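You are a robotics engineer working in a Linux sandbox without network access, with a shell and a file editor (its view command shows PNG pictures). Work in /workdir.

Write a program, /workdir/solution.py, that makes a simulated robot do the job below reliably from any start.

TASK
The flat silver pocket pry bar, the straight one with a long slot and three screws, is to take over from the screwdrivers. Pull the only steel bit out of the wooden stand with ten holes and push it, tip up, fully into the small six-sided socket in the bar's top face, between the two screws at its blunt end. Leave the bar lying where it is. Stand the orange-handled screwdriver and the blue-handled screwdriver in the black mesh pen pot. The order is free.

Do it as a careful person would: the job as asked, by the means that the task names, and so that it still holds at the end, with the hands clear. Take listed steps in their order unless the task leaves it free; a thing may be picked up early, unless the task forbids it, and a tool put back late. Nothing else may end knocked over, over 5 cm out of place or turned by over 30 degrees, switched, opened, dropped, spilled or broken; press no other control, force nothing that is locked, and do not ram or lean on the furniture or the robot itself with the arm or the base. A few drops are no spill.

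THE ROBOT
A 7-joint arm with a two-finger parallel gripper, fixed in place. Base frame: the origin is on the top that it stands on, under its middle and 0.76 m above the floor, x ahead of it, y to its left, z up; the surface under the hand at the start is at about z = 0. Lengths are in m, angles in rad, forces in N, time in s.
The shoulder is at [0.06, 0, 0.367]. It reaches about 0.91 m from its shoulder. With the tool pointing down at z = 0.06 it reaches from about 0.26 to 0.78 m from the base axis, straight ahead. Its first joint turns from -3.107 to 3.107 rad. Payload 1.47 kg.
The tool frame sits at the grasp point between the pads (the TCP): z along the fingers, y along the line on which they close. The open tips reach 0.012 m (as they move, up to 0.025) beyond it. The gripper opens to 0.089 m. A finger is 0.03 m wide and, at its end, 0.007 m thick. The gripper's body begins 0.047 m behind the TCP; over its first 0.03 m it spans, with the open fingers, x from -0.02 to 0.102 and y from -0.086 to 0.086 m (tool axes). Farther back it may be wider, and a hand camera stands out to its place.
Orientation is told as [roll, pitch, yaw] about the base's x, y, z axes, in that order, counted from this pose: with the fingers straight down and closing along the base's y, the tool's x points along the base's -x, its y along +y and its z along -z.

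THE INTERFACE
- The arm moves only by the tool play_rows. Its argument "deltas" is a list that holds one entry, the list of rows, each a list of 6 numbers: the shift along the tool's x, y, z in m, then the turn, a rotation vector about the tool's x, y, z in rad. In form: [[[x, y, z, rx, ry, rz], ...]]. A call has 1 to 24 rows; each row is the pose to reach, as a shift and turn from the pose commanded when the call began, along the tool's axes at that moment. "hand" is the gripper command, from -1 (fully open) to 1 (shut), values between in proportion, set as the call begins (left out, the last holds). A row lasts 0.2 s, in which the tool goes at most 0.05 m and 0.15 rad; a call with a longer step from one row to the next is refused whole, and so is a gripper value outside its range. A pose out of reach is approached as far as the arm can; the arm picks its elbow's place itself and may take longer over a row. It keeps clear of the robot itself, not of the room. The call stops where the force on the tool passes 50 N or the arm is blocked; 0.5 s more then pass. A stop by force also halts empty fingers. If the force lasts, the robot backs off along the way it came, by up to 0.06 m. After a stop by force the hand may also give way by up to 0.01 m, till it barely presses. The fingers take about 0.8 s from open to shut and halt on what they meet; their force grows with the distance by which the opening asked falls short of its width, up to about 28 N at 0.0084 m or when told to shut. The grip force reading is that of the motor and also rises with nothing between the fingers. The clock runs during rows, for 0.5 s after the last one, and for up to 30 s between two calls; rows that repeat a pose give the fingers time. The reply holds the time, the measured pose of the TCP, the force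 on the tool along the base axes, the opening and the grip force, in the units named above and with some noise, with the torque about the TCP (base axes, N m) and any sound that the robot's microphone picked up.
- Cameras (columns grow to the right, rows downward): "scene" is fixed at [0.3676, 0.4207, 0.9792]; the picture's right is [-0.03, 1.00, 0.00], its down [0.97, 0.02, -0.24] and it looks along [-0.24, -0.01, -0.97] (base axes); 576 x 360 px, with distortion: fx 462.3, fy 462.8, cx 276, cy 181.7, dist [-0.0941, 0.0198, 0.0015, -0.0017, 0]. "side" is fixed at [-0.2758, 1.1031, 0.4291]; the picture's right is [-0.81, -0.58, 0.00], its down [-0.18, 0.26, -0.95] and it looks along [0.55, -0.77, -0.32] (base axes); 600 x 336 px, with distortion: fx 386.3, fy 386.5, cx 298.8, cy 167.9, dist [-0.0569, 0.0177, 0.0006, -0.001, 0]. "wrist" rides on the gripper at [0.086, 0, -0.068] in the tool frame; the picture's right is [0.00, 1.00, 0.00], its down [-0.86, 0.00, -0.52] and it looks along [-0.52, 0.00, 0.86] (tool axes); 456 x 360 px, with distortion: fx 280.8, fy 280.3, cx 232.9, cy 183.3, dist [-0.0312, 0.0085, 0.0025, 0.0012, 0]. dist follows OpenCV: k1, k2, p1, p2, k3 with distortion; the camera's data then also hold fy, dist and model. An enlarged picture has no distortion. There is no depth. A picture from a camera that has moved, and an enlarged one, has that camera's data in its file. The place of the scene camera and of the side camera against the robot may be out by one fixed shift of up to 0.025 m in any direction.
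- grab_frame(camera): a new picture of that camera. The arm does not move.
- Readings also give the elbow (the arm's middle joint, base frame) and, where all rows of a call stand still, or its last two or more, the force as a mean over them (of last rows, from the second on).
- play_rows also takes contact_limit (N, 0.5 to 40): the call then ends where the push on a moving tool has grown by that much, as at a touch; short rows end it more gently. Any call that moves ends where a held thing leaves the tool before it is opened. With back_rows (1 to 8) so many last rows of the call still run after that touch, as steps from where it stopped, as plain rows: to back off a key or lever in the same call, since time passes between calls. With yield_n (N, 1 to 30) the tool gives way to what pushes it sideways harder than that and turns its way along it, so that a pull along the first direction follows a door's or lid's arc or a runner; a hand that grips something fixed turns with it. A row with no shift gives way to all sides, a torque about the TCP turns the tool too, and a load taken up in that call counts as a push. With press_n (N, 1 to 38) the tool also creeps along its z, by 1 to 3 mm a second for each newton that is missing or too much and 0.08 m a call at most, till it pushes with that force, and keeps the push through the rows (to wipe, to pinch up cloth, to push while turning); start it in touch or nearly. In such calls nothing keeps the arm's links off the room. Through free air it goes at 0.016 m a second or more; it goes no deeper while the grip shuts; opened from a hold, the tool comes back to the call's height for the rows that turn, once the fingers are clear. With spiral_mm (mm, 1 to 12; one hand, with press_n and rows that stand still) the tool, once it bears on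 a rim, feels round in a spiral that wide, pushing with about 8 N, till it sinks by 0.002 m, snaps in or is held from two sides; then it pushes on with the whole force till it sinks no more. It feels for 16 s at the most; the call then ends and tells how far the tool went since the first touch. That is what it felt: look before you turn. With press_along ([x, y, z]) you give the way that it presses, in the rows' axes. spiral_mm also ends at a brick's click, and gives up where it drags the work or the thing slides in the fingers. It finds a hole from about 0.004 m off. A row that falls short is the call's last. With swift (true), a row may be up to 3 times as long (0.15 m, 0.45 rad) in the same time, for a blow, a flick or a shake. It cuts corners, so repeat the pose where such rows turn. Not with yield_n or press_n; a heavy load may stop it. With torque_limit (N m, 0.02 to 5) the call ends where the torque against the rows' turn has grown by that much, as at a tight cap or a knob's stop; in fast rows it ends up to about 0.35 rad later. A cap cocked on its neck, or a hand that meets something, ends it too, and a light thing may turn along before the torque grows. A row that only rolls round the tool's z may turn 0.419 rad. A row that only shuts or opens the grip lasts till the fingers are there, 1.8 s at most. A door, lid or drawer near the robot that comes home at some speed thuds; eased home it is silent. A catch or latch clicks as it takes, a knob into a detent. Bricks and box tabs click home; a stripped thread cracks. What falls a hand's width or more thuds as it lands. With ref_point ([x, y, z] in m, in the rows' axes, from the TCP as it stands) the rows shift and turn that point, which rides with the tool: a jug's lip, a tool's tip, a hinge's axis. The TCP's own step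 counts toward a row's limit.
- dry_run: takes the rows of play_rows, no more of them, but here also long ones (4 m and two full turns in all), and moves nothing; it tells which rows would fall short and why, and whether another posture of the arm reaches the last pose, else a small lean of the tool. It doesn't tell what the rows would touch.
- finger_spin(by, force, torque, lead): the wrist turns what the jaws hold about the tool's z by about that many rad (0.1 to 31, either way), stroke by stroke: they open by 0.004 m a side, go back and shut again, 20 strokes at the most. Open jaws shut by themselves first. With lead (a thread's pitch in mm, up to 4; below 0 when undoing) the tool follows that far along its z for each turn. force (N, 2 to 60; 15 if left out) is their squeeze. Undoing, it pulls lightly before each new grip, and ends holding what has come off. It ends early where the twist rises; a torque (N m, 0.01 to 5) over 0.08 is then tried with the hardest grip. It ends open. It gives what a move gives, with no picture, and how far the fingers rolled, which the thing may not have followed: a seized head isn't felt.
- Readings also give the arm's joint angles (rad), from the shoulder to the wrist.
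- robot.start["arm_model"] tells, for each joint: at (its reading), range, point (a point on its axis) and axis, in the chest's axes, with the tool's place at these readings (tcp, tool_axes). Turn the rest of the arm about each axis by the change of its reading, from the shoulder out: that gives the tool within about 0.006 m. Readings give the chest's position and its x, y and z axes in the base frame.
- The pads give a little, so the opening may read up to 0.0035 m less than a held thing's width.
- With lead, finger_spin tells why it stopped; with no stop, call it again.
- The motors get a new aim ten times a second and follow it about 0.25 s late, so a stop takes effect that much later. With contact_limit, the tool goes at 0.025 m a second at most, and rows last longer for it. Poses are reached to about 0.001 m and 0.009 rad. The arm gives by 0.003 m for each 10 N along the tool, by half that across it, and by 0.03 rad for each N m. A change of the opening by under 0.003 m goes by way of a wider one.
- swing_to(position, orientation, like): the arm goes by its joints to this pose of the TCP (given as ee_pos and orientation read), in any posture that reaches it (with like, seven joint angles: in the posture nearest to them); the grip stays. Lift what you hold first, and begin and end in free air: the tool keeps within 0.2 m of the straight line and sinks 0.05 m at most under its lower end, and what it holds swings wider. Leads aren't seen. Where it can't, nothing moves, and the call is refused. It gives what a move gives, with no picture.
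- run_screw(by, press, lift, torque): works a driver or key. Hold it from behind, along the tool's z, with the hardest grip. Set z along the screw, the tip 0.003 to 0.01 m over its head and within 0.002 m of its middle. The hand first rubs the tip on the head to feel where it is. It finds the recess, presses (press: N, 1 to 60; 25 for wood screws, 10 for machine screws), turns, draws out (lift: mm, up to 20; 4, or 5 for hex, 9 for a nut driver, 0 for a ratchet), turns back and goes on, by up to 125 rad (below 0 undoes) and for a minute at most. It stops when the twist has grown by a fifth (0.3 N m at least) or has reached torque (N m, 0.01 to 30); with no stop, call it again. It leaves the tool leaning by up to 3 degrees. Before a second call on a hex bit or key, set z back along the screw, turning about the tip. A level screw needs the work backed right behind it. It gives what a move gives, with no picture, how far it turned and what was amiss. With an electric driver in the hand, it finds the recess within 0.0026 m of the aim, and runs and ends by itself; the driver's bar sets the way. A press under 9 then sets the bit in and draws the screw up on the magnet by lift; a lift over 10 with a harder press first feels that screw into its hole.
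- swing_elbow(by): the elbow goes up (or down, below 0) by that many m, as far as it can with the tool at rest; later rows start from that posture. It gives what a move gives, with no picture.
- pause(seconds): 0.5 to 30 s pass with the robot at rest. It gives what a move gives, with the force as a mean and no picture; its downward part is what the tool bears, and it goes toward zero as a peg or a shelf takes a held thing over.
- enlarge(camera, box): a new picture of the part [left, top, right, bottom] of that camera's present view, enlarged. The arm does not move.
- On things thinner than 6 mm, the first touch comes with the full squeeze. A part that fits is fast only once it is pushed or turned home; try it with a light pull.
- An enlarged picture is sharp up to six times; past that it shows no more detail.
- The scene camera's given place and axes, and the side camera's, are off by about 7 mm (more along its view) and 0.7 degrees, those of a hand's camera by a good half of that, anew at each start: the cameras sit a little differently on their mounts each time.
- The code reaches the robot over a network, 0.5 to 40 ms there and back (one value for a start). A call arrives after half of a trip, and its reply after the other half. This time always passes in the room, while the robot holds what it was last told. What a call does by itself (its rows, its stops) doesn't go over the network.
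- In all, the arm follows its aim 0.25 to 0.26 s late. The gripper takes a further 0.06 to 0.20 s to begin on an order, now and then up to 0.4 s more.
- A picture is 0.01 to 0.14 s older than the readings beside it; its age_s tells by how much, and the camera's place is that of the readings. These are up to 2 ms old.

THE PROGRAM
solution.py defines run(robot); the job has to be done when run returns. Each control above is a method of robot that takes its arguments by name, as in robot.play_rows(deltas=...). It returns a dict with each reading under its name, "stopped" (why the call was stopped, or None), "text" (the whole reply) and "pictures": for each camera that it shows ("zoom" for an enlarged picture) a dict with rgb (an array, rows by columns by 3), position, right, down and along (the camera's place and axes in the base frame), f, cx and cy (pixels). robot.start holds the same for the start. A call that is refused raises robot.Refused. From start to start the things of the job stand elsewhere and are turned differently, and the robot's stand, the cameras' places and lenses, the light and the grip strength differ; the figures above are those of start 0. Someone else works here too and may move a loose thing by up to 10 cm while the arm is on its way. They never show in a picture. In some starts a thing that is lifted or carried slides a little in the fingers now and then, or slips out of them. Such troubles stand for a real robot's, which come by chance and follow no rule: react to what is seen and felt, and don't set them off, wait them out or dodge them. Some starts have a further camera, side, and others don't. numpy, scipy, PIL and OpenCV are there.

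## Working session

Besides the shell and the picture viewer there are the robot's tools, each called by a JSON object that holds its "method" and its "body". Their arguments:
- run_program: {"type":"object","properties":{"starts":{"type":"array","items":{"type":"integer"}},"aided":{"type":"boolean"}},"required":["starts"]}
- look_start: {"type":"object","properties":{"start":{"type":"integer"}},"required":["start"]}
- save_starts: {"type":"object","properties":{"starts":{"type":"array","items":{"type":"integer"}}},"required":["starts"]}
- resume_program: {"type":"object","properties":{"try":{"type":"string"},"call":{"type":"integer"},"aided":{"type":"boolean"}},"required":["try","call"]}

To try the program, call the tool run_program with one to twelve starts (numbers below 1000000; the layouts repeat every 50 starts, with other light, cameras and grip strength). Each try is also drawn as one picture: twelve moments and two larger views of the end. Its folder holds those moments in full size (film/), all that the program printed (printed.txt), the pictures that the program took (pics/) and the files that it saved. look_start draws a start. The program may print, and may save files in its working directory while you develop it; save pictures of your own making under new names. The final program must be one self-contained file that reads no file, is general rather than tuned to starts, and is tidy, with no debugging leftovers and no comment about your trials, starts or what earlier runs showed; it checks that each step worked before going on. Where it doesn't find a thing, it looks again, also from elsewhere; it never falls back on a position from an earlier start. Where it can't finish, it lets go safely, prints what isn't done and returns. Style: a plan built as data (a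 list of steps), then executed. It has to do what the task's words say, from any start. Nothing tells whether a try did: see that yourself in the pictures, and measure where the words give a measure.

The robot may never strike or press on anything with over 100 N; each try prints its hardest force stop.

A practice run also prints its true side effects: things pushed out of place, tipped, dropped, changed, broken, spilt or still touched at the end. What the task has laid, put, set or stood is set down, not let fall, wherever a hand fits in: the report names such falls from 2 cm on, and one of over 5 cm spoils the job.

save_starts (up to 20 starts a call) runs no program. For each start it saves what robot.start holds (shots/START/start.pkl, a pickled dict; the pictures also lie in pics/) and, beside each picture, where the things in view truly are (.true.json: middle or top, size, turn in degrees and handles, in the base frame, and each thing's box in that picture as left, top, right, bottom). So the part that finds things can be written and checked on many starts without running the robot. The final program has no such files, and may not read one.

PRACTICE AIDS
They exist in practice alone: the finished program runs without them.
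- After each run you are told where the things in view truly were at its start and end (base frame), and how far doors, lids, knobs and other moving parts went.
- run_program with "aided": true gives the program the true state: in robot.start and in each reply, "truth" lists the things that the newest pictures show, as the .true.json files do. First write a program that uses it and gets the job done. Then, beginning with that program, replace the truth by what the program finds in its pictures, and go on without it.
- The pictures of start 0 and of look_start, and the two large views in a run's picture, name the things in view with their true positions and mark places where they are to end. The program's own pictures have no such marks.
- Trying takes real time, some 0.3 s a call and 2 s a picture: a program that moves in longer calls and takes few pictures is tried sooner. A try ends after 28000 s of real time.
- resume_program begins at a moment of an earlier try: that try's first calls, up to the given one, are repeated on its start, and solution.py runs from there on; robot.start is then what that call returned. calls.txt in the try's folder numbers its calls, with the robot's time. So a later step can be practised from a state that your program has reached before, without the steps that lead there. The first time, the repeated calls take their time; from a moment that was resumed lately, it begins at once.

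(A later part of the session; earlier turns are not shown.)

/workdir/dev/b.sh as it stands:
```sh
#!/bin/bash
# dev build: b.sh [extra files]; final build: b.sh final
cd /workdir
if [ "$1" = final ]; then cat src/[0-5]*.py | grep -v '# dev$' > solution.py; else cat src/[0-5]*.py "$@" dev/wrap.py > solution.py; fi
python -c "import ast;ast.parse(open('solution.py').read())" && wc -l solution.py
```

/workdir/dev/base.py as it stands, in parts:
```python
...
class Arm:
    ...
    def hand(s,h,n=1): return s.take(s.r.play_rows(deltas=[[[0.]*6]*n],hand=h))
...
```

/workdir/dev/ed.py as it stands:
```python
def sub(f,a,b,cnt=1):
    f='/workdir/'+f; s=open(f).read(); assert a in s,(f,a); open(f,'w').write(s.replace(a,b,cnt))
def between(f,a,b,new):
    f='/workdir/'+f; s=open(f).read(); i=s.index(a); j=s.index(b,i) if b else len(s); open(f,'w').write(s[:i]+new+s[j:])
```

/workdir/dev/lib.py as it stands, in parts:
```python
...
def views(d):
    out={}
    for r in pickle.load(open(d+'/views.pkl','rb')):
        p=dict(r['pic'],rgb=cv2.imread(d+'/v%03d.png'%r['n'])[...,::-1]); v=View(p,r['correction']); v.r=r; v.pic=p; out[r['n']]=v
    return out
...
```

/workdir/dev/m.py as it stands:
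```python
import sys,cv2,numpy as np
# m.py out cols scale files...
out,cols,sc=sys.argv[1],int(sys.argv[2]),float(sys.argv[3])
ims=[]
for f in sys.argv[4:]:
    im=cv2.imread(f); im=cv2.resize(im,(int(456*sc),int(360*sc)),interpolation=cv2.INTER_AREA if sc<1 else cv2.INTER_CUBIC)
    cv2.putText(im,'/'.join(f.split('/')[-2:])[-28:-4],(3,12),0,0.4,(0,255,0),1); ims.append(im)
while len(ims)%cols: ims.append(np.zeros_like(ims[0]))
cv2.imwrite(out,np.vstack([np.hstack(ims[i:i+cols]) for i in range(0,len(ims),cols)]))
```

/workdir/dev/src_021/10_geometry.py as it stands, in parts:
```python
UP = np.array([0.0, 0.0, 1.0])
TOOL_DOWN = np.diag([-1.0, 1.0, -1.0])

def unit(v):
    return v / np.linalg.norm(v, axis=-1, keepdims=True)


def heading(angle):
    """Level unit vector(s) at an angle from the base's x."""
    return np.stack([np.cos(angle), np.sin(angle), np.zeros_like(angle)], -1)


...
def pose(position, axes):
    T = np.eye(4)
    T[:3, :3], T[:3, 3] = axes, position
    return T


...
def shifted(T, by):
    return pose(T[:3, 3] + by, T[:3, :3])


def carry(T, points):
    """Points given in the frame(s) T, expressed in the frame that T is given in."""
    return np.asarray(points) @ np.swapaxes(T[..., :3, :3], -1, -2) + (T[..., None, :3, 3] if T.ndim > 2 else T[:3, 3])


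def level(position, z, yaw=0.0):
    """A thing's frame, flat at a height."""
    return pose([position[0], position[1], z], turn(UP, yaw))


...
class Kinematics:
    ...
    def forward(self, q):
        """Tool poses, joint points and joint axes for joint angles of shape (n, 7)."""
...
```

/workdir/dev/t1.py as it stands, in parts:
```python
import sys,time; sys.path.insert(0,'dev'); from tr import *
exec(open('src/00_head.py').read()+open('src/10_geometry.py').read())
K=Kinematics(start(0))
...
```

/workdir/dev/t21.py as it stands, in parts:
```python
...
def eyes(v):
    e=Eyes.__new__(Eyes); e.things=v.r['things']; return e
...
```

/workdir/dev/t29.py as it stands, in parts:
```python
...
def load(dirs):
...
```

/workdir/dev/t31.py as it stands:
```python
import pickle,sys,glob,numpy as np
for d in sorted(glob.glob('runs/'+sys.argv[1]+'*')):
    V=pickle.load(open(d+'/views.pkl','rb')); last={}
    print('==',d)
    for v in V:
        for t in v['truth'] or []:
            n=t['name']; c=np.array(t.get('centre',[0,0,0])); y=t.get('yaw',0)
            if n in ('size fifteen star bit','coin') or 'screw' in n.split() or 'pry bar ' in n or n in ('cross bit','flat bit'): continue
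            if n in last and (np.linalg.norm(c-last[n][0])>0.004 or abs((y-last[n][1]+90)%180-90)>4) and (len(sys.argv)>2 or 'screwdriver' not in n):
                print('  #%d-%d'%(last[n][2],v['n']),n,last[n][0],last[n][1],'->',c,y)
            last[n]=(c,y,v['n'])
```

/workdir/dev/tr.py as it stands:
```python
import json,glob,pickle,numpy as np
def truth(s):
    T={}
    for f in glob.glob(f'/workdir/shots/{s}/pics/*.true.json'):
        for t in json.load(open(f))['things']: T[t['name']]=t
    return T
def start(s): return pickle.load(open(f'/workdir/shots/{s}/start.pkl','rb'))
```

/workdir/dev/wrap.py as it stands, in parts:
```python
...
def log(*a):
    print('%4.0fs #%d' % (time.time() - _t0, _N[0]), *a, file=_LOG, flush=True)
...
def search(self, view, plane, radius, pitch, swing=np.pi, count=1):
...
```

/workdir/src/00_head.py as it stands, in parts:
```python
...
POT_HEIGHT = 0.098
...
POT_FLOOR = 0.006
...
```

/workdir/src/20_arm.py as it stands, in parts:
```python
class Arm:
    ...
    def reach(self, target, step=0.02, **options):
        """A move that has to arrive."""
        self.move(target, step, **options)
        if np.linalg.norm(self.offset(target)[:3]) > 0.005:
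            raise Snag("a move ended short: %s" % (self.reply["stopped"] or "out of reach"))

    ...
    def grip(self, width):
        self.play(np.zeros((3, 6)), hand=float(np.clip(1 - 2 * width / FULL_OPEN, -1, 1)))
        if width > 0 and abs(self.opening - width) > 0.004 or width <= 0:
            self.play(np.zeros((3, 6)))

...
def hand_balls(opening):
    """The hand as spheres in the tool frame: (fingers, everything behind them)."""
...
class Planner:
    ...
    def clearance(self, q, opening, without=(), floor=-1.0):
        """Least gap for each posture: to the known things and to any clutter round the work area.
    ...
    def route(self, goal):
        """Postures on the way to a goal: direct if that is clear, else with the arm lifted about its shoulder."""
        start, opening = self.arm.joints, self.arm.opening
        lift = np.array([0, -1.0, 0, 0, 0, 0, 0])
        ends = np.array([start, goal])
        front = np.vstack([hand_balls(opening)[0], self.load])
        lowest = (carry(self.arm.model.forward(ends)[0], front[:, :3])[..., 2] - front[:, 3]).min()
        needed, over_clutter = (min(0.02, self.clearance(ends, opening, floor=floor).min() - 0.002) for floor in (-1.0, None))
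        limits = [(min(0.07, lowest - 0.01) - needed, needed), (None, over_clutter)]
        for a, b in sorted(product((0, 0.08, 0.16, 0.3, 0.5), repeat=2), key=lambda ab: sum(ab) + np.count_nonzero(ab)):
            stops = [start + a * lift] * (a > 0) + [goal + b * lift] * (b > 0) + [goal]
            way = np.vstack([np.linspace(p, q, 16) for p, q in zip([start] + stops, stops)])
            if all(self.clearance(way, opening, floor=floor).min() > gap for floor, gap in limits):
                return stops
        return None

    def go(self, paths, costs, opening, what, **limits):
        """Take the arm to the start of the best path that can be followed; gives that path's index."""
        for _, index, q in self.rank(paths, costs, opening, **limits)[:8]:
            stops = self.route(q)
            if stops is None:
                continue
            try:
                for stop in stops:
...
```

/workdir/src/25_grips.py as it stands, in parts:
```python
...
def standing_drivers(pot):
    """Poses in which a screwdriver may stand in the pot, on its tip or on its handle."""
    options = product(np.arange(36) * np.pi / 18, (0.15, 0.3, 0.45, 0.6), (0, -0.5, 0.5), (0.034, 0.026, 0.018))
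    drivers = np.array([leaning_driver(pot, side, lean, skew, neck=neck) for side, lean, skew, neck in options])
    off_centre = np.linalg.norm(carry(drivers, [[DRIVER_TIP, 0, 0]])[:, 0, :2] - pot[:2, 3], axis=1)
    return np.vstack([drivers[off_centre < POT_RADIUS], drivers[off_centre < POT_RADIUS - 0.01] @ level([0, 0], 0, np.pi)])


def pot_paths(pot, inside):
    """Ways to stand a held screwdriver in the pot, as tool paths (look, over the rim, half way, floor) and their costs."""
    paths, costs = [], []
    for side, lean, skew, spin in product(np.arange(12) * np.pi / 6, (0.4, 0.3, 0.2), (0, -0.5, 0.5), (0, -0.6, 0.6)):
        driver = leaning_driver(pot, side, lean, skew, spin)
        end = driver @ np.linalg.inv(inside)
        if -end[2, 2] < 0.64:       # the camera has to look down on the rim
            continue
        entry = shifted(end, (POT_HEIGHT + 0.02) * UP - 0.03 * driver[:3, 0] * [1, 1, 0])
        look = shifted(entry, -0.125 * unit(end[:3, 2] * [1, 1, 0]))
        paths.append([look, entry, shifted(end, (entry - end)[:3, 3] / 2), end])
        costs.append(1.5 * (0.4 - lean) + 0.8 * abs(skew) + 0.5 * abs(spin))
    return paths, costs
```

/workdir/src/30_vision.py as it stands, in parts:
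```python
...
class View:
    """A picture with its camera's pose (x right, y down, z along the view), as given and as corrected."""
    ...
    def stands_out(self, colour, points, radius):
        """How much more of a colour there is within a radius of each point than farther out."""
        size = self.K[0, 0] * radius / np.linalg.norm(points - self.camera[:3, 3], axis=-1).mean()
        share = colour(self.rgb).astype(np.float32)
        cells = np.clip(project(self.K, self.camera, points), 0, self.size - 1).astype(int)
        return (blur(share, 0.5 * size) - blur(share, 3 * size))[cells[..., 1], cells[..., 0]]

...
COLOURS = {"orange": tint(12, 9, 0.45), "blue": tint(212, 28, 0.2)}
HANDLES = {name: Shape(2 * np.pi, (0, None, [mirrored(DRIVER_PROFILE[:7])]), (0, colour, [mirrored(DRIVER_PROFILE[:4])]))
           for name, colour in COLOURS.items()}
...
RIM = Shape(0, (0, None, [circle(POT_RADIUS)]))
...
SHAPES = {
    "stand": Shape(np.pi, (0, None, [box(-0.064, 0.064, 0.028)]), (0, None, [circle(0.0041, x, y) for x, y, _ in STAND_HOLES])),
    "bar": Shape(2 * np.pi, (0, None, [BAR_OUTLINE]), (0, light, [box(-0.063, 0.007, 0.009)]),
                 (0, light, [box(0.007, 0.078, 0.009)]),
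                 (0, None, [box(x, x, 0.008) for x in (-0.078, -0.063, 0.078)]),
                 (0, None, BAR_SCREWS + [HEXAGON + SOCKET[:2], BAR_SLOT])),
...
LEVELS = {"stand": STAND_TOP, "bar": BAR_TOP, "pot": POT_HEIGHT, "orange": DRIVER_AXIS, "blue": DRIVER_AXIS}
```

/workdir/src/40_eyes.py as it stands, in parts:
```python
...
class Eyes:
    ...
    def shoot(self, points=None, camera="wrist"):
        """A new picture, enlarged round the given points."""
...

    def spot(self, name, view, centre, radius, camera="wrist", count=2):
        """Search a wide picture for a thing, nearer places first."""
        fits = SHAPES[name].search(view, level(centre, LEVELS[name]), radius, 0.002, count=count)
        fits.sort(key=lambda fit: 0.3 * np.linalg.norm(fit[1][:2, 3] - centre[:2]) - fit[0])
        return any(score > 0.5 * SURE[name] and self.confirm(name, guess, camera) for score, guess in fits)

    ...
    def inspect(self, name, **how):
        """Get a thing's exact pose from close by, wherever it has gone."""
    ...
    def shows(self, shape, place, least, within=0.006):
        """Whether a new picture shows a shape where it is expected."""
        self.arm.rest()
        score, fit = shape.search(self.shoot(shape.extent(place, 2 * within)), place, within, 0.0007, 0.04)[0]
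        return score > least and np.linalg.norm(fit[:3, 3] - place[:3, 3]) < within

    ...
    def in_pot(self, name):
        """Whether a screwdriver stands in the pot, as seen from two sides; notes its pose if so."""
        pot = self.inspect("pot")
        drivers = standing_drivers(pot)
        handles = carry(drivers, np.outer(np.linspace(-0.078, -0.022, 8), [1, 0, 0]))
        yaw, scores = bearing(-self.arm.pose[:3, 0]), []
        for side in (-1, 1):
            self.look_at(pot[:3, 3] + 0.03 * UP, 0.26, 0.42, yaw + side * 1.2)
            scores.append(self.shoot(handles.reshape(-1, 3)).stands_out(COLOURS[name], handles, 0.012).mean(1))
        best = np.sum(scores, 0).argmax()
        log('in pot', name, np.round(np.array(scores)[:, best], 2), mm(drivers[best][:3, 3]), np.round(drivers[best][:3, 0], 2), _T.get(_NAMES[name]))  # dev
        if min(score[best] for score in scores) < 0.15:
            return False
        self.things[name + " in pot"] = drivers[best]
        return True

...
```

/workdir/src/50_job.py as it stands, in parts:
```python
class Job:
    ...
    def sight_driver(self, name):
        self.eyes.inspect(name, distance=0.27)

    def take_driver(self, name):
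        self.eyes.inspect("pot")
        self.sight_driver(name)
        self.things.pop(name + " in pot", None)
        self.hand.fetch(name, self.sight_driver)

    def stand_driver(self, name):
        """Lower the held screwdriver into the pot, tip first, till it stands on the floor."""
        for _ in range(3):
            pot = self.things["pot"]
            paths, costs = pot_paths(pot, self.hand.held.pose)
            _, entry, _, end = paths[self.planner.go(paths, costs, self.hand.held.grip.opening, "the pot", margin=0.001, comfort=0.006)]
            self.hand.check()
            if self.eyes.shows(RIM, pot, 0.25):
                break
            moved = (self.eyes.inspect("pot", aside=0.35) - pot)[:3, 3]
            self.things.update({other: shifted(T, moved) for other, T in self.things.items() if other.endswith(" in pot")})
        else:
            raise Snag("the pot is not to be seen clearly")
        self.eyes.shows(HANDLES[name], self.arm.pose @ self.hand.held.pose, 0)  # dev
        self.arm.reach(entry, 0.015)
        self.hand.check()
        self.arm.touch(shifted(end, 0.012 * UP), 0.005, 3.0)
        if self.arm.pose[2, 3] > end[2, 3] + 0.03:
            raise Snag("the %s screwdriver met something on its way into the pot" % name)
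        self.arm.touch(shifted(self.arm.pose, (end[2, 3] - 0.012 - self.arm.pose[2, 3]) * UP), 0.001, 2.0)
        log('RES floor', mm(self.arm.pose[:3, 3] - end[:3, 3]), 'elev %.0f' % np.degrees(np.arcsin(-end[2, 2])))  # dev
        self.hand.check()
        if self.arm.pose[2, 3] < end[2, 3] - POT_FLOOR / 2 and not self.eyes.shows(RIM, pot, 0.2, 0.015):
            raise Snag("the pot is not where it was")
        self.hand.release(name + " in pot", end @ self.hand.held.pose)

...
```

```bash
cd /workdir; sed -n '/294s #58/,/339s #65/p' runs/037_start66/log.txt | cut -c1-170; python dev/m.py dev/v.png 3 1 runs/037_start66/v0{60,61,62,76,77,78}.png; cat dev/t34.py
```

```text
 294s #58 in pot blue [0.   0.23] [311.6, 305.1, 88.2] [-0.29 -0.04 -0.96] {'name': 'flat screwdriver', 'centre': [0.331, 0.207, 0.011], 'size': [0.172, 0.026, 0.023], 'y
 295s #58    swing_to {} t=281.1 [288.3, 283.8, 303.8] w=0.0 F [-0.3, -0.3, 0.8] 
 295s #58    pause {} t=282.1 [288.2, 284.2, 304.1] w=0.0 F [-0.07, -0.03, 0.26] 
 297s #59 S stand wrist 59 r=0.04 p=0.0015 | 0.75 [47.3, 400.3, 19.0] 90.3 err [0.3, 0.3]
 297s #59 S pot wrist 59 r=0.04 p=0.0015 | 0.47 [281.8, 317.9, 98.0] 0.0 err [0.8, 1.9]
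 299s #60 S pot wrist 60 r=0.018 p=0.001 | 0.58 [282.8, 317.2, 98.0] 0.0 err [1.8, 1.2]
 300s #60    swing_to {} t=284.9 [358.9, 183.7, 187.8] w=0.0 F [-0.1, 0.6, -0.4] 
 301s #60    pause {} t=285.9 [359.0, 184.0, 188.2] w=0.0 F [0.11, -0.14, -0.01] 
 302s #61 S blue wrist 61 r=0.04 p=0.0015 | 0.74 [330.8, 207.3, 11.5] -127.2 err [-0.2, 0.3]
 304s #62 S blue wrist 62 r=0.018 p=0.001 | 0.71 [331.0, 207.3, 11.5] -127.3 err [-0.0, 0.3]
 305s #62    play_rows {'hand': 0.05617977528089879} t=288.3 [359.0, 184.0, 188.1] w=41.5 F [-0.07, 0.01, 0.19] 
 306s #62    swing_to {} t=289.3 [370.9, 189.5, 216.7] w=41.5 F [-0.7, 0.6, 0.0] 
 306s #62    swing_to {} t=291.2 [403.4, 154.9, 108.9] w=41.5 F [0.2, 0.4, -0.5] 
 307s #62    swing_to {} t=293.1 [337.2, 215.8, 83.2] w=41.5 F [0.6, -0.1, 0.1] 
 308s #62    play_rows {'contact_limit': 4.0} t=296.1 [356.0, 239.1, 30.4] w=41.5 F [0.3, -0.5, 0.0] 
 308s #62    play_rows {'hand': 1.0} t=297.6 [356.0, 239.0, 30.4] w=26.3 F [0.03, -0.08, 0.02] 
 309s #62    play_rows {} t=298.7 [356.0, 239.0, 30.4] w=26.3 F [0.1, -0.11, 0.15] 
 310s #62    play_rows {} t=301.0 [355.8, 239.1, 75.3] w=26.3 F [0.5, -0.2, -1.9] 
 317s #62    swing_to {} t=306.4 [449.2, 405.5, 108.9] w=26.3 F [0.3, 1.1, -1.1] 
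 318s #62    swing_to {} t=308.0 [449.3, 573.3, 237.1] w=26.3 F [0.5, 0.2, -0.5] 
 319s #62    swing_to {} t=309.6 [332.3, 672.6, 422.1] w=26.3 F [0.0, 0.5, -0.2] 
 319s #62    swing_to {} t=311.6 [322.0, 614.6, 76.3] w=26.3 F [0.3, -0.1, -1.2] 
 320s #62    play_rows {'contact_limit': 4.0} t=313.3 [322.7, 612.1, 49.9] w=26.3 F [0.1, 0.4, -0.9] 
 322s #62    play_rows {'contact_limit': 2.5} t=318.6 [322.4, 614.2, 30.4] w=26.3 F [-0.4, -0.4, 1.0] stopped in row 24: the force on the tool changed by as much as was a
 322s #62 RES set down blue [-0.3, 0.6, -0.0] [-0.4, -0.4, 1.0] [0.03, 0.03, 0.01]
 324s #62    play_rows {'hand': 0.05617977528089879} t=320.9 [322.8, 613.4, 29.2] w=42.1 F [0.06, 0.12, -0.02] 
 324s #62    play_rows {} t=323.0 [297.8, 627.4, 81.8] w=42.1 F [0.5, -0.4, -1.0] 
 325s #62    swing_to {} t=324.4 [254.0, 645.1, 188.0] w=42.1 F [-0.1, -0.4, 0.2] 
 325s #62    pause {} t=325.5 [254.1, 645.3, 188.1] w=42.1 F [-0.05, 0.16, 0.01] 
 327s #63 S blue wrist 63 r=0.04 p=0.0015 | 0.72 [287.8, 633.6, 11.5] 149.7 err [0.8, -0.4]
 329s #64 S blue wrist 64 r=0.018 p=0.001 | 0.66 [287.4, 633.3, 11.5] 149.8 err [0.4, -0.7]
 329s #64    play_rows {'hand': 0.05617977528089879} t=327.2 [254.1, 645.3, 188.1] w=42.1 F [-0.09, 0.1, -0.1] 
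 330s #64    swing_to {} t=330.1 [303.6, 609.1, 112.8] w=42.1 F [0.7, 0.4, 0.4] 
 331s #64    swing_to {} t=333.0 [367.8, 586.5, 81.6] w=42.1 F [0.2, -0.7, -0.7] 
 331s #64    pause {} t=334.0 [367.6, 586.5, 81.6] w=42.1 F [-0.19, -0.19, -0.13] 
 333s #65 S Hblue wrist 65 r=0.006 p=0.0007 | 0.73 [287.3, 633.5, 11.5] 149.9
 334s #65    play_rows {'contact_limit': 4.0} t=337.2 [342.0, 602.2, 30.5] w=42.1 F [1.1, -0.2, 0.2] 
 335s #65    play_rows {'hand': 1.0} t=338.8 [342.2, 602.3, 30.7] w=26.1 F [0.02, 0.16, -0.02] 
 335s #65    play_rows {} t=339.9 [342.2, 602.2, 30.7] w=26.1 F [0.11, 0.2, 0.47] 
 336s #65    play_rows {} t=342.4 [341.4, 602.4, 76.2] w=26.1 F [-0.2, 0.8, 0.1] 
 339s #65    swing_to {} t=345.6 [397.3, 427.7, 189.1] w=26.1 F [-0.3, 0.7, -0.7] 
import sys,glob,pickle,numpy as np
src=''.join(open(f).read() for f in sorted(glob.glob('src/[0-2]*.py')))
exec(src)
for d in sorted(glob.glob('runs/'+sys.argv[1]+'*')):
    P,start=pickle.load(open(d+'/path.pkl','rb')); K=Kinematics(start); T={}
    for v in pickle.load(open(d+'/views.pkl','rb')):
        for t in v['truth'] or []: T.setdefault(t['name'],t)
    C={k:t for k,t in T.items() if t.get('foot_top_z') and len(t['size'])==3 and 'centre' in t and not any(w in k for w in ('pry','screwdriver','pen pot','bit stand','star bit','cross bit','flat bit','-end screw','notch'))}
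    best={}
    for a,b in zip(P,P[1:]):
        q=np.linspace(a[2],b[2],12); TT=K.forward(q)[0]; f,body=hand_balls(b[3]); B=np.vstack([f,body,b[4]])
        c=carry(TT,B[:,:3])
        for k,t in C.items():
            l=(c-[*t['centre'][:2],np.mean(t['foot_top_z'])])@turn(UP,np.radians(t.get('yaw',0)))
            g=np.linalg.norm(np.maximum(np.abs(l)-[t['size'][0]/2,t['size'][1]/2,np.ptp(t['foot_top_z'])/2],0),axis=-1)-B[:,3]
            i=g.min(0).argmin()
            if g.min()<best.get(k,(9,))[0]: best[k]=(g.min(),b[0],b[1],'finger' if i<len(f) else 'body' if i<len(f)+len(body) else 'load')
    print(d[5:],*['| %s %.0f #%d %s %s'%(k,v[0]*1000,*v[1:]) for k,v in sorted(best.items(),key=lambda kv:kv[1][0]) if v[0]<0.035])
```

View /workdir/dev/v.png

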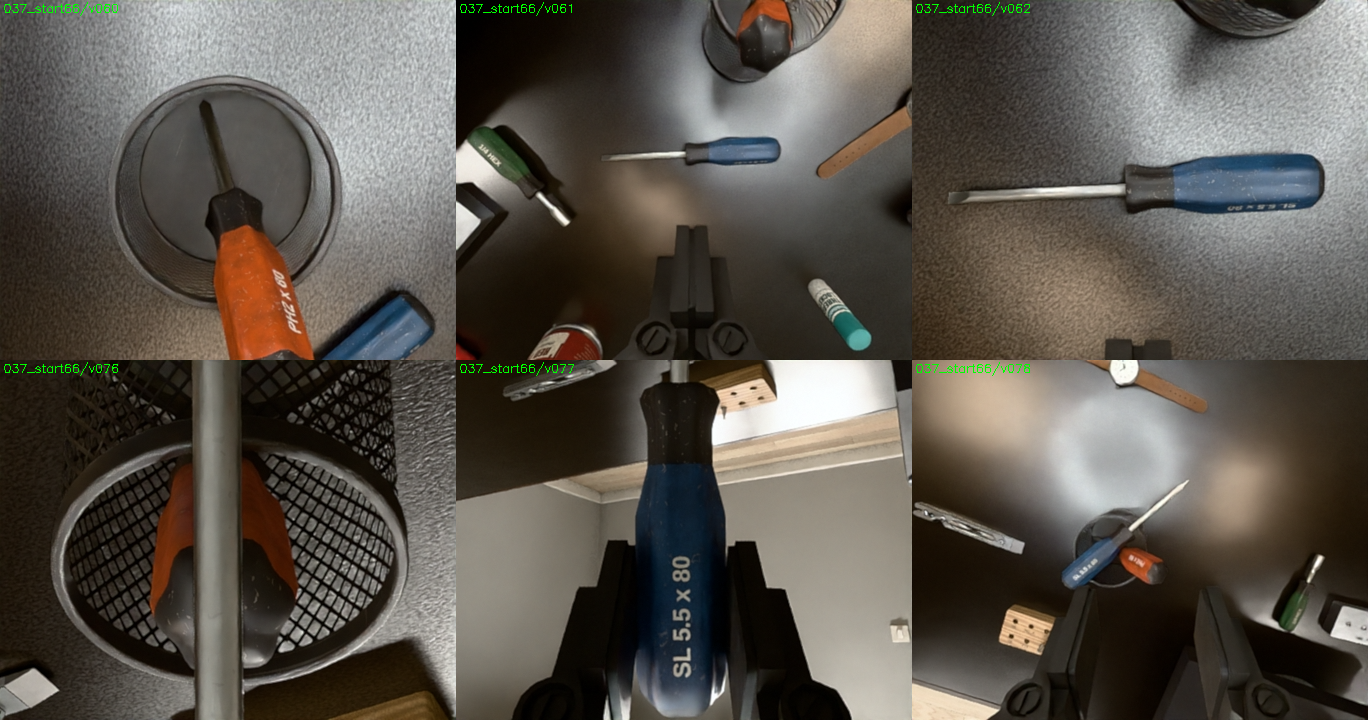

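```bash
cd /workdir; cat > dev/e1.py <<'EOF'
import sys; sys.path.insert(0,'dev')
from ed import *
sub('src/25_grips.py', '''def pot_paths(pot, inside):
    """Ways to stand a held screwdriver in the pot, as tool paths (look, over the rim, half way, floor) and their costs."""
''', '''def pot_paths(pot, inside, others):
    """Tool paths that stand a held screwdriver in the pot, best away from the others there, and their costs.

    A path starts where the camera sees the rim, goes up and over any handles, and then down to the floor.
    """
''')
sub('src/25_grips.py', '''        entry = shifted(end, (POT_HEIGHT + 0.02) * UP - 0.03 * driver[:3, 0] * [1, 1, 0])
        look = shifted(entry, -0.125 * unit(end[:3, 2] * [1, 1, 0]))
        paths.append([look, entry, shifted(end, (entry - end)[:3, 3] / 2), end])
        costs.append(1.5 * (0.4 - lean) + 0.8 * abs(skew) + 0.5 * abs(spin))
''', '''        rise, back = (POT_HEIGHT + 0.02) * UP - 0.03 * driver[:3, 0] * LEVEL, -0.125 * unit(end[:3, 2] * LEVEL)
        paths.append([shifted(end, a * rise + b * back) for a, b in ((1, 1), (1.5, 1), (1.5, 0), (1, 0), (0.5, 0), (0, 0))])
        crowding = sum(max(0.0, np.sign(T[2, 0]) * T[:3, 0] @ heading(side)) for T in others)
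        costs.append(1.5 * (0.4 - lean) + 0.8 * abs(skew) + 0.5 * abs(spin) + 2.5 * crowding)
''')
sub('src/10_geometry.py', 'TOOL_DOWN = np.diag', 'LEVEL = np.array([1.0, 1.0, 0.0])       # as a factor, keeps the level part of a vector\nTOOL_DOWN = np.diag')
sub('src/20_arm.py', '''        ends = np.array([start, goal])
        front = np.vstack([hand_balls(opening)[0], self.load])
        lowest = (carry(self.arm.model.forward(ends)[0], front[:, :3])[..., 2] - front[:, 3]).min()
        needed, over_clutter = (min(0.02, self.clearance(ends, opening, floor=floor).min() - 0.002) for floor in (-1.0, None))
        limits = [(min(0.07, lowest - 0.01) - needed, needed), (None, over_clutter)]
        for a, b in sorted(product((0, 0.08, 0.16, 0.3, 0.5), repeat=2), key=lambda ab: sum(ab) + np.count_nonzero(ab)):
            stops = [start + a * lift] * (a > 0) + [goal + b * lift] * (b > 0) + [goal]
            way = np.vstack([np.linspace(p, q, 16) for p, q in zip([start] + stops, stops)])
            if all(self.clearance(way, opening, floor=floor).min() > gap for floor, gap in limits):
                return stops
        return None
''', '''        front = np.vstack([hand_balls(opening)[0], self.load])

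        def measure(way):
            """The tool's places, its least height, its gaps to the known things and its least gap to any clutter."""
            T = self.arm.model.forward(way)[0]
            return (T[:, :3, 3], (carry(T, front[:, :3])[..., 2] - front[:, 3]).min(),
                    self.clearance(way, opening), self.clearance(way, opening, floor=None).min())

        ends, end_height, end_gaps, end_room = measure(np.array([start, goal]))
        lifts = sorted(product((0, 0.08, 0.16, 0.3, 0.5), repeat=2), key=lambda ab: sum(ab) + np.count_nonzero(ab))
        for widening, (a, b) in product((0.15, 0.0), lifts):     # gaps should widen with the distance from the ends
            stops = [start + a * lift] * (a > 0) + [goal + b * lift] * (b > 0) + [goal]
            places, height, gaps, room = measure(np.vstack([np.linspace(p, q, 16) for p, q in zip([start] + stops, stops)]))
            needed = np.minimum(0.02, (end_gaps - 0.002 + widening * cdist(places, ends)).min(1))
            if height > min(0.07, end_height - 0.01) and np.all(gaps > needed) and room > min(0.02, end_room - 0.002):
                return stops
        return None
''')
sub('src/40_eyes.py', 'min(score[best] for score in scores) < 0.15', 'min(score[best] for score in scores) < 0.25')
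sub('src/40_eyes.py', '''    def spot(self, name, view, centre, radius, camera="wrist", count=2):
        """Search a wide picture for a thing, nearer places first."""
        fits = SHAPES[name].search(view, level(centre, LEVELS[name]), radius, 0.002, count=count)
''', '''    def spot(self, name, view, centre, radius, camera="wrist", count=2, height=None):
        """Search a wide picture for a thing, nearer places first; it rests on the table unless a height is given."""
        fits = SHAPES[name].search(view, level(centre, height or LEVELS[name]), radius, 0.002, count=count)
''')
sub('src/40_eyes.py', '''        pot = self.inspect("pot")
        drivers = standing_drivers(pot)
''', '''        pot = self.inspect("pot")
        self.things.pop(name + " in pot", None)
        if self.spot(name, self.shoot(), pot[:3, 3], 0.06, count=1, height=POT_HEIGHT + 0.007):     # it lies across the rim
            return False
        drivers = standing_drivers(pot)
''')
sub('src/50_job.py', '''    def take_driver(self, name):
        self.eyes.inspect("pot")
        self.sight_driver(name)
        self.things.pop(name + " in pot", None)
''', '''    def potted(self):
        return {name: self.things[name + " in pot"] for name in COLOURS if name + " in pot" in self.things}

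    def sight_pot(self, **how):
        """Look at the pot and at whatever stands in it."""
        self.eyes.inspect("pot", **how)
        for name, before in self.potted().items():
            if not self.eyes.in_pot(name):
                self.things[name + " in pot"] = before

    def take_driver(self, name):
        self.sight_pot()
        self.sight_driver(name)
''')
sub('src/50_job.py', '''            paths, costs = pot_paths(pot, self.hand.held.pose)
            _, entry, _, end = paths[self.planner.go(paths, costs, self.hand.held.grip.opening, "the pot", margin=0.001, comfort=0.006)]
''', '''            paths, costs = pot_paths(pot, self.hand.held.pose, self.potted().values())
            index = self.planner.go(paths, costs, self.hand.held.grip.opening, "the pot", margin=0.001, comfort=0.006)
''')
sub('src/50_job.py', '''            moved = (self.eyes.inspect("pot", aside=0.35) - pot)[:3, 3]
            self.things.update({other: shifted(T, moved) for other, T in self.things.items() if other.endswith(" in pot")})
''', '''            self.sight_pot(aside=0.35)
''')
sub('src/50_job.py', '''        self.eyes.shows(HANDLES[name], self.arm.pose @ self.hand.held.pose, 0)  # dev
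        self.arm.reach(entry, 0.015)
''', '''        _, raised, entry, *_, end = paths[index]
        log('RES pot way', np.round(end[:3, 2], 2), [np.round(T[:3, 0], 2) for T in self.potted().values()], '%.2f' % costs[index])  # dev
        self.arm.reach(raised, 0.015)
        self.arm.reach(entry, 0.015)
''')
EOF
python dev/e1.py; grep -n '\[1, 1, 0\]' src/*.py | cut -c1-150; for r in 03; do python dev/t31.py $r | grep -E '==|pen pot' | grep -B1 'pen pot' | head -40; done
```

```text
src/20_arm.py:48:            miss = (goal - carry(self.pose, point)) * [1, 1, 0]
src/40_eyes.py:71:            return np.mean([T[:3, 3] for T in self.things.values()], 0) * [1, 1, 0]
src/40_eyes.py:280:            parts += [np.vstack([top, top * [1, 1, 0]]) for top in (shape.extent(T, 0.003) for shape in shapes)]
src/40_eyes.py:287:        grid = near * [1, 1, 0] + np.array([(x, y, 0) for x, y in product(np.arange(-3, 4) * 0.14, repeat=2)])
src/40_eyes.py:288:        stops = [(tile, []) for tile in [near * [1, 1, 0], *grid[self.planner.outside(grid) < 0.1]]]
src/50_job.py:203:            glide((home - carry(self.arm.pose, foot)) * [1, 1, 0], 0 * side, 1)Traceback (most recent call last):
  File "/workdir/dev/t31.py", line 3, in <module>
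    V=pickle.load(open(d+'/views.pkl','rb')); last={}
                  ~~~~^^^^^^^^^^^^^^^^^^^^^
FileNotFoundError: [Errno 2] No such file or directory: 'runs/031_start16/views.pkl'
```

```bash
cd /workdir; sed -i 's/ \* \[1, 1, 0\]/ * FLAT/g; s/\bLEVEL\b/FLAT/g' src/*.py; grep -n 'FLAT' src/*.py | cut -c1-140; cat dev/lib.py; cat > dev/t37.py <<'EOF'
import sys,glob,pickle,numpy as np
src=''.join(open(f).read() for f in sorted(glob.glob('src/[0-3]*.py')))
exec(src)
for d in sorted(sum([glob.glob('runs/'+a+'*') for a in sys.argv[1:]],[])):
    V=pickle.load(open(d+'/views.pkl','rb')); out=[]
    for i,v in enumerate(V[:-3]):
        if v['caller']=='refresh' and 'in_pot' in [w['caller'] for w in V[i+1:i+4]] and 'refresh' not in [w['caller'] for w in V[i+1:i+3]] or (d.endswith('037_start66') and v['n']==78):
            p=dict(v['pic']); p['rgb']=cv2.imread(d+'/v%03d.png'%v['n'])[...,::-1]; view=View(p,v['correction'])
            pot=V[i+3]['things']['pot'] if v['n']!=78 or '66' not in d else level([0.229,0.346],0.098)
            s=[SHAPES[n].search(view,level(pot[:3,3],POT_HEIGHT+0.007),0.06,0.002)[0][0] for n in ('orange','blue')]
            out.append('%d:%.2f/%.2f'%(v['n'],*s))
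    print(d[5:],*out,flush=True)
EOF
python dev/t37.py 035 037_start66 037_start68 037_start69
```

```text
src/10_geometry.py:2:FLAT = np.array([1.0, 1.0, 0.0])       # as a factor, keeps the level part of a vector
src/20_arm.py:48:            miss = (goal - carry(self.pose, point)) * FLAT
src/25_grips.py:100:        rise, back = (POT_HEIGHT + 0.02) * UP - 0.03 * driver[:3, 0] * FLAT, -0.125 * unit(end[:3, 2] * FLAT)
src/30_vision.py:200:BIT_FLAT = box(-0.0125, -0.0015, 0.00183)
src/30_vision.py:201:BIT_EDGES = [(BIT_RADIUS, BIT_FLAT[2:]), (0, BIT_OUTLINE[1:3]), (0, BIT_OUTLINE[2:])]
src/30_vision.py:203:                  (0, None, [BIT_FLAT[2:] * [1, side] for side in (1.94, -1.94)]),
src/30_vision.py:205:BIT_ON_WOOD = Shape(2 * np.pi, *LYING_BIT.marks, (BIT_RADIUS, steel, [BIT_FLAT]), (0.001, steel, [mirrored(BIT_OUTLINE)
src/40_eyes.py:71:            return np.mean([T[:3, 3] for T in self.things.values()], 0) * FLAT
src/40_eyes.py:280:            parts += [np.vstack([top, top * FLAT]) for top in (shape.extent(T, 0.003) for shape in shapes)]
src/40_eyes.py:287:        grid = near * FLAT + np.array([(x, y, 0) for x, y in product(np.arange(-3, 4) * 0.14, repeat=2)])
src/40_eyes.py:288:        stops = [(tile, []) for tile in [near * FLAT, *grid[self.planner.outside(grid) < 0.1]]]
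src/50_job.py:203:            glide((home - carry(self.arm.pose, foot)) * FLAT, 0 * side, 1)
import glob,sys,os,time,pickle
sys.path.insert(0,'/workdir/dev')
from tr import *
for _f in sorted(glob.glob('/workdir/src/[0-9]*.py')): exec(compile(open(_f).read(),_f,'exec'))
NAMES={'stand':'bit stand','bar':'pocket pry bar','pot':'pen pot','orange':'cross screwdriver','blue':'flat screwdriver'}
def undist(p):
    K=np.array([[p['f'],0,p['cx']],[0,p['fy'],p['cy']],[0,0,1]]); K2=K.copy(); K2[1,1]=p['f']
    q=dict(p); q['rgb']=cv2.undistort(p['rgb'],K,p['dist'],None,K2); return q
def true_poses(T):
    out={}
    for n,k in NAMES.items():
        if k in T: out[n]=pose([*T[k]['centre'][:2],LEVELS[n]],turn(UP,np.radians(T[k]['yaw'])))
    if 'pry bar side socket' in T:
        s=T['pry bar side socket']; S=np.array(s['top']); a=np.radians(s['yaw']+92)
        out['bar']=pose([*(S-0.053*heading(a+np.radians(88)))[:2],BAR_TOP],turn(UP,a+np.radians(88)))
        if 'stand' not in out: out['stand']=pose([*(S+turn(UP,a)@np.array([-0.123,-0.203,0]))[:2],STAND_TOP],turn(UP,a+np.pi/2))
    return out
def views(d):
    out={}
    for r in pickle.load(open(d+'/views.pkl','rb')):
        p=dict(r['pic'],rgb=cv2.imread(d+'/v%03d.png'%r['n'])[...,::-1]); v=View(p,r['correction']); v.r=r; v.pic=p; out[r['n']]=v
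    return out
def mm(v,k=1): return np.round(np.asarray(v)*1000,k).tolist()
035_start0 52:0.28/0.13 63:0.28/0.19 70:0.26/0.24 74:0.33/0.25
035_start1 45:0.26/0.32 63:0.23/0.24 70:0.34/0.32 74:0.34/0.32
035_start10 38:0.23/0.16 55:0.25/0.22 62:0.31/0.29 66:0.26/0.29
035_start12 35:0.18/0.13 46:0.28/0.25 53:0.26/0.22 57:0.30/0.18
035_start29 96:0.32/0.18 112:0.32/0.23 119:0.25/0.28 123:0.22/0.23 140:0.27/0.25 144:0.22/0.22
035_start3 47:0.14/0.24 55:0.14/0.22 69:0.31/0.27 76:0.36/0.29 80:0.38/0.30
035_start4 61:0.22/0.13 86:0.24/0.34 90:0.27/0.39 94:0.24/0.36 206:0.23/0.36 210:0.24/0.37
035_start7 35:0.26/0.12 51:0.31/0.24 58:0.29/0.31 62:0.33/0.35
035_start8 40:0.25/0.13 60:0.26/0.36 68:0.27/0.26 72:0.28/0.33
035_start9 38:0.34/0.30 51:0.36/0.27 58:0.42/0.26 62:0.33/0.26
037_start66 21:0.18/0.14 31:0.23/0.13 45:0.28/0.13 54:0.30/0.32 66:0.30/0.14 78:0.31/0.57 89:0.29/0.42 140:0.21/0.56 156:0.22/0.51
037_start68 35:0.26/0.24 45:0.23/0.13 54:0.32/0.13 58:0.30/0.14 62:0.30/0.14 84:0.25/0.41 88:0.29/0.35 92:0.24/0.33
037_start69 21:0.24/0.12 30:0.26/0.13 43:0.26/0.12 54:0.26/0.18 66:0.24/0.13 77:0.20/0.27 81:0.22/0.25 85:0.24/0.25
```

```bash
cd /workdir; cat > dev/t38.py <<'EOF'
import sys,glob,pickle,numpy as np
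src=''.join(open(f).read() for f in sorted(glob.glob('src/[0-3]*.py')))
exec(src)
for d in sorted(sum([glob.glob('runs/'+a+'*') for a in sys.argv[1:]],[])):
    V=[v for v in pickle.load(open(d+'/views.pkl','rb')) if v['caller']=='in_pot']; out=[]
    for a,b in zip(V[::2],V[1::2]):
        pot=a['things']['pot']; D=standing_drivers(pot); n=len(D)
        A=np.array([level(pot[:3,3],POT_HEIGHT+0.009,yaw)@level([x,y],0) for yaw in np.arange(36)*np.pi/18 for x in (0,0.015,0.03,0.045) for y in (-0.03,-0.015,0,0.015,0.03)])
        H=carry(np.vstack([D,A]),np.outer(np.linspace(-0.078,-0.022,8),[1,0,0]))
        W=[View(dict(v['pic'],rgb=cv2.imread(d+'/v%03d.png'%v['n'])[...,::-1]),v['correction']) for v in (a,b)]
        for name in COLOURS:
            s=np.array([w.stands_out(COLOURS[name],H,0.012).mean(1) for w in W]); t=s.sum(0)
            i=t[:n].argmax()
            if s[:,i].min()>0.25 or t[n:].max()>0.9: out.append('%d%s:%.2f/%.2f'%(b['n'],name[0],t[:n].max(),t[n:].max()))
    print(d[5:],*out,flush=True)
EOF
python dev/t38.py 034 035 037
```

```text
034_start20 163o:1.12/0.77 174o:1.08/0.75 174b:1.38/1.04 181o:1.24/0.81 181b:1.39/1.02 185o:1.27/0.83 185b:1.32/0.90
034_start25 44o:1.18/0.76 57o:1.17/0.80 57b:1.14/0.92 64o:1.16/0.78 64b:1.07/0.68 68o:1.13/0.97 68b:1.13/0.79
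034_start26 45o:1.16/0.81 56o:1.13/0.83 56b:1.23/0.94 63o:1.11/0.78 63b:1.23/0.94 67o:1.16/1.02 67b:1.16/0.94
034_start27 40o:1.17/1.08 59o:1.31/0.87 72o:1.34/0.84 72b:1.20/0.86 79o:1.16/0.85 79b:1.18/0.96 83o:1.29/0.89 83b:1.06/0.77
034_start28 42o:1.02/0.82 53o:1.06/0.82 53b:1.20/0.98 60o:1.06/0.83 60b:1.20/0.97 64o:1.15/0.91 64b:1.19/1.07
034_start29 43o:1.07/0.81 54o:1.12/0.76 54b:1.36/0.99 61o:1.14/0.82 61b:1.26/0.85 65o:1.09/0.81 65b:1.40/0.94
034_start31 44o:1.08/0.69 55o:1.11/0.86 55b:1.17/1.00 62o:1.11/0.71 62b:1.10/0.70 66o:1.14/1.09 66b:1.08/0.75
034_start33 48o:1.19/0.94 59o:1.17/0.94 59b:1.35/0.82 66o:1.32/0.96 66b:1.03/0.70 70o:1.08/0.84 70b:1.22/0.92
035_start0 55o:1.15/0.98 66o:1.14/0.99 66b:1.44/0.88 73o:1.36/0.85 73b:1.15/0.71 77o:1.15/0.81 77b:1.11/0.93
035_start1 48o:1.29/0.92 66o:1.28/0.92 66b:1.33/0.93 73o:1.28/0.95 73b:1.13/0.84 77o:1.15/0.82 77b:1.23/0.87
035_start10 42o:1.24/1.02 58o:1.21/1.02 58b:1.30/0.78 65o:1.31/0.81 65b:0.97/0.64 69o:1.15/1.06 69b:1.05/0.76
035_start12 38o:1.31/0.98 49o:1.38/0.89 49b:1.26/0.79 56o:1.18/0.88 56b:1.22/0.99 60o:1.27/0.97 60b:1.11/0.75
035_start29 99o:1.05/0.79 115o:1.12/0.74 115b:1.40/0.87 122o:1.16/0.79 122b:1.30/1.01 126o:1.02/0.79 126b:1.31/0.91 143o:1.14/0.78 143b:1.32/1.01 147o:1.02/0.78 147b:1.30/0.89
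035_start3 50b:1.23/0.82 58b:1.05/0.84 72o:1.27/1.06 72b:1.10/0.70 79o:1.22/0.89 79b:1.23/0.82 83o:1.19/0.86 83b:1.04/0.81
035_start4 64o:1.16/0.75 89o:1.20/0.77 89b:1.18/0.74 93o:1.16/0.76 93b:1.16/0.75 97o:1.17/0.76 97b:1.16/0.74 209o:1.11/0.71 209b:1.32/0.78 213o:1.15/0.74 213b:1.19/0.73
035_start7 38o:1.11/0.75 54o:1.14/0.81 54b:1.35/1.02 61o:1.08/0.76 61b:1.43/0.91 66o:1.19/1.03 66b:1.33/0.76
035_start8 43o:1.25/0.80 64o:1.27/0.78 64b:1.38/1.05 71o:1.26/0.78 71b:1.36/1.04 75o:1.26/0.80 75b:1.40/1.14
035_start9 41o:1.19/1.08 54o:1.14/0.85 54b:1.13/0.95 61o:1.14/0.85 61b:1.13/0.94 65o:1.35/0.80 65b:1.33/0.99
037_start52 51o:1.38/0.99 60o:1.40/0.88 70o:1.40/0.88 81o:1.41/0.95 81b:1.30/0.75 85o:1.35/1.03 85b:1.25/0.79 89o:1.36/1.04 89b:1.24/0.80
037_start53 77b:1.41/0.85 81b:1.37/1.16 85b:1.47/0.99 96o:1.38/1.07 96b:1.34/0.87 100o:1.37/0.97 100b:1.41/0.86 104o:1.37/0.90 104b:1.37/1.17
037_start57 37o:1.30/0.65 48o:1.14/0.46 48b:1.29/0.34 52o:1.10/0.47 52b:1.34/0.54 56o:1.10/0.44 56b:1.34/0.54
037_start60 530b:1.47/0.88 536b:1.47/0.88 540b:1.47/0.89
037_start62 113o:1.29/1.05 122o:1.29/1.01 133o:1.28/0.91 133b:1.36/0.87 137o:1.28/0.90 137b:1.36/0.87 141o:1.28/0.90 141b:1.35/0.87
037_start66 48o:1.42/1.00 58o:1.36/0.87 70o:1.36/1.04 92o:1.32/1.02 143o:1.20/1.08 143b:0.91/0.83 159o:1.33/0.82 159b:0.83/0.94
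037_start68 27o:1.15/0.63 39o:1.22/0.75 48o:1.48/0.45 57o:1.49/0.45 61o:1.11/0.67 65o:1.20/0.40 76o:1.12/0.66 87o:0.96/0.29 87b:1.41/1.08 91o:0.86/0.57 91b:1.45/0.91 95o:1.29/0.46 95b:1.36/0.85
037_start69 46o:1.28/0.94 58o:1.30/0.97 69o:1.29/0.96 80o:1.29/1.01 80b:1.46/1.08 84o:1.30/1.03 84b:1.46/1.07 88o:1.30/1.02 88b:1.47/1.08
```

```bash
cd /workdir; cat > dev/e2.py <<'EOF'
import sys; sys.path.insert(0,'dev')
from ed import *
sub('src/40_eyes.py', '''    def spot(self, name, view, centre, radius, camera="wrist", count=2, height=None):
        """Search a wide picture for a thing, nearer places first; it rests on the table unless a height is given."""
        fits = SHAPES[name].search(view, level(centre, height or LEVELS[name]), radius, 0.002, count=count)
''','''    def spot(self, name, view, centre, radius, camera="wrist", count=2):
        """Search a wide picture for a thing, nearer places first."""
        fits = SHAPES[name].search(view, level(centre, LEVELS[name]), radius, 0.002, count=count)
''')
sub('src/40_eyes.py', '''        if self.spot(name, self.shoot(), pot[:3, 3], 0.06, count=1, height=POT_HEIGHT + 0.007):     # it lies across the rim
            return False
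''', '')
sub('src/40_eyes.py', '''        best = np.sum(scores, 0).argmax()
''', '''        best = np.sum(scores, 0).argmax()
        both = np.array(scores)[:, best]
''')
sub('src/40_eyes.py', 'if min(score[best] for score in scores) < 0.25:', 'if both.min() < 0.25 or both.sum() < 0.8:')
sub('src/50_job.py', '''        if self.arm.pose[2, 3] < end[2, 3] - POT_FLOOR / 2 and not''', '''        log('RES rim', self.eyes.shows(RIM, pot, 0.2, 0.015))  # dev
        if abs(self.arm.pose[2, 3] - end[2, 3]) > POT_FLOOR / 2 and not''')
EOF
python dev/e2.py; sed -i 's/\bBIT_FLAT\b/BIT_FACE/g' src/*.py; dev/b.sh
```

```text
1567 solution.py
```

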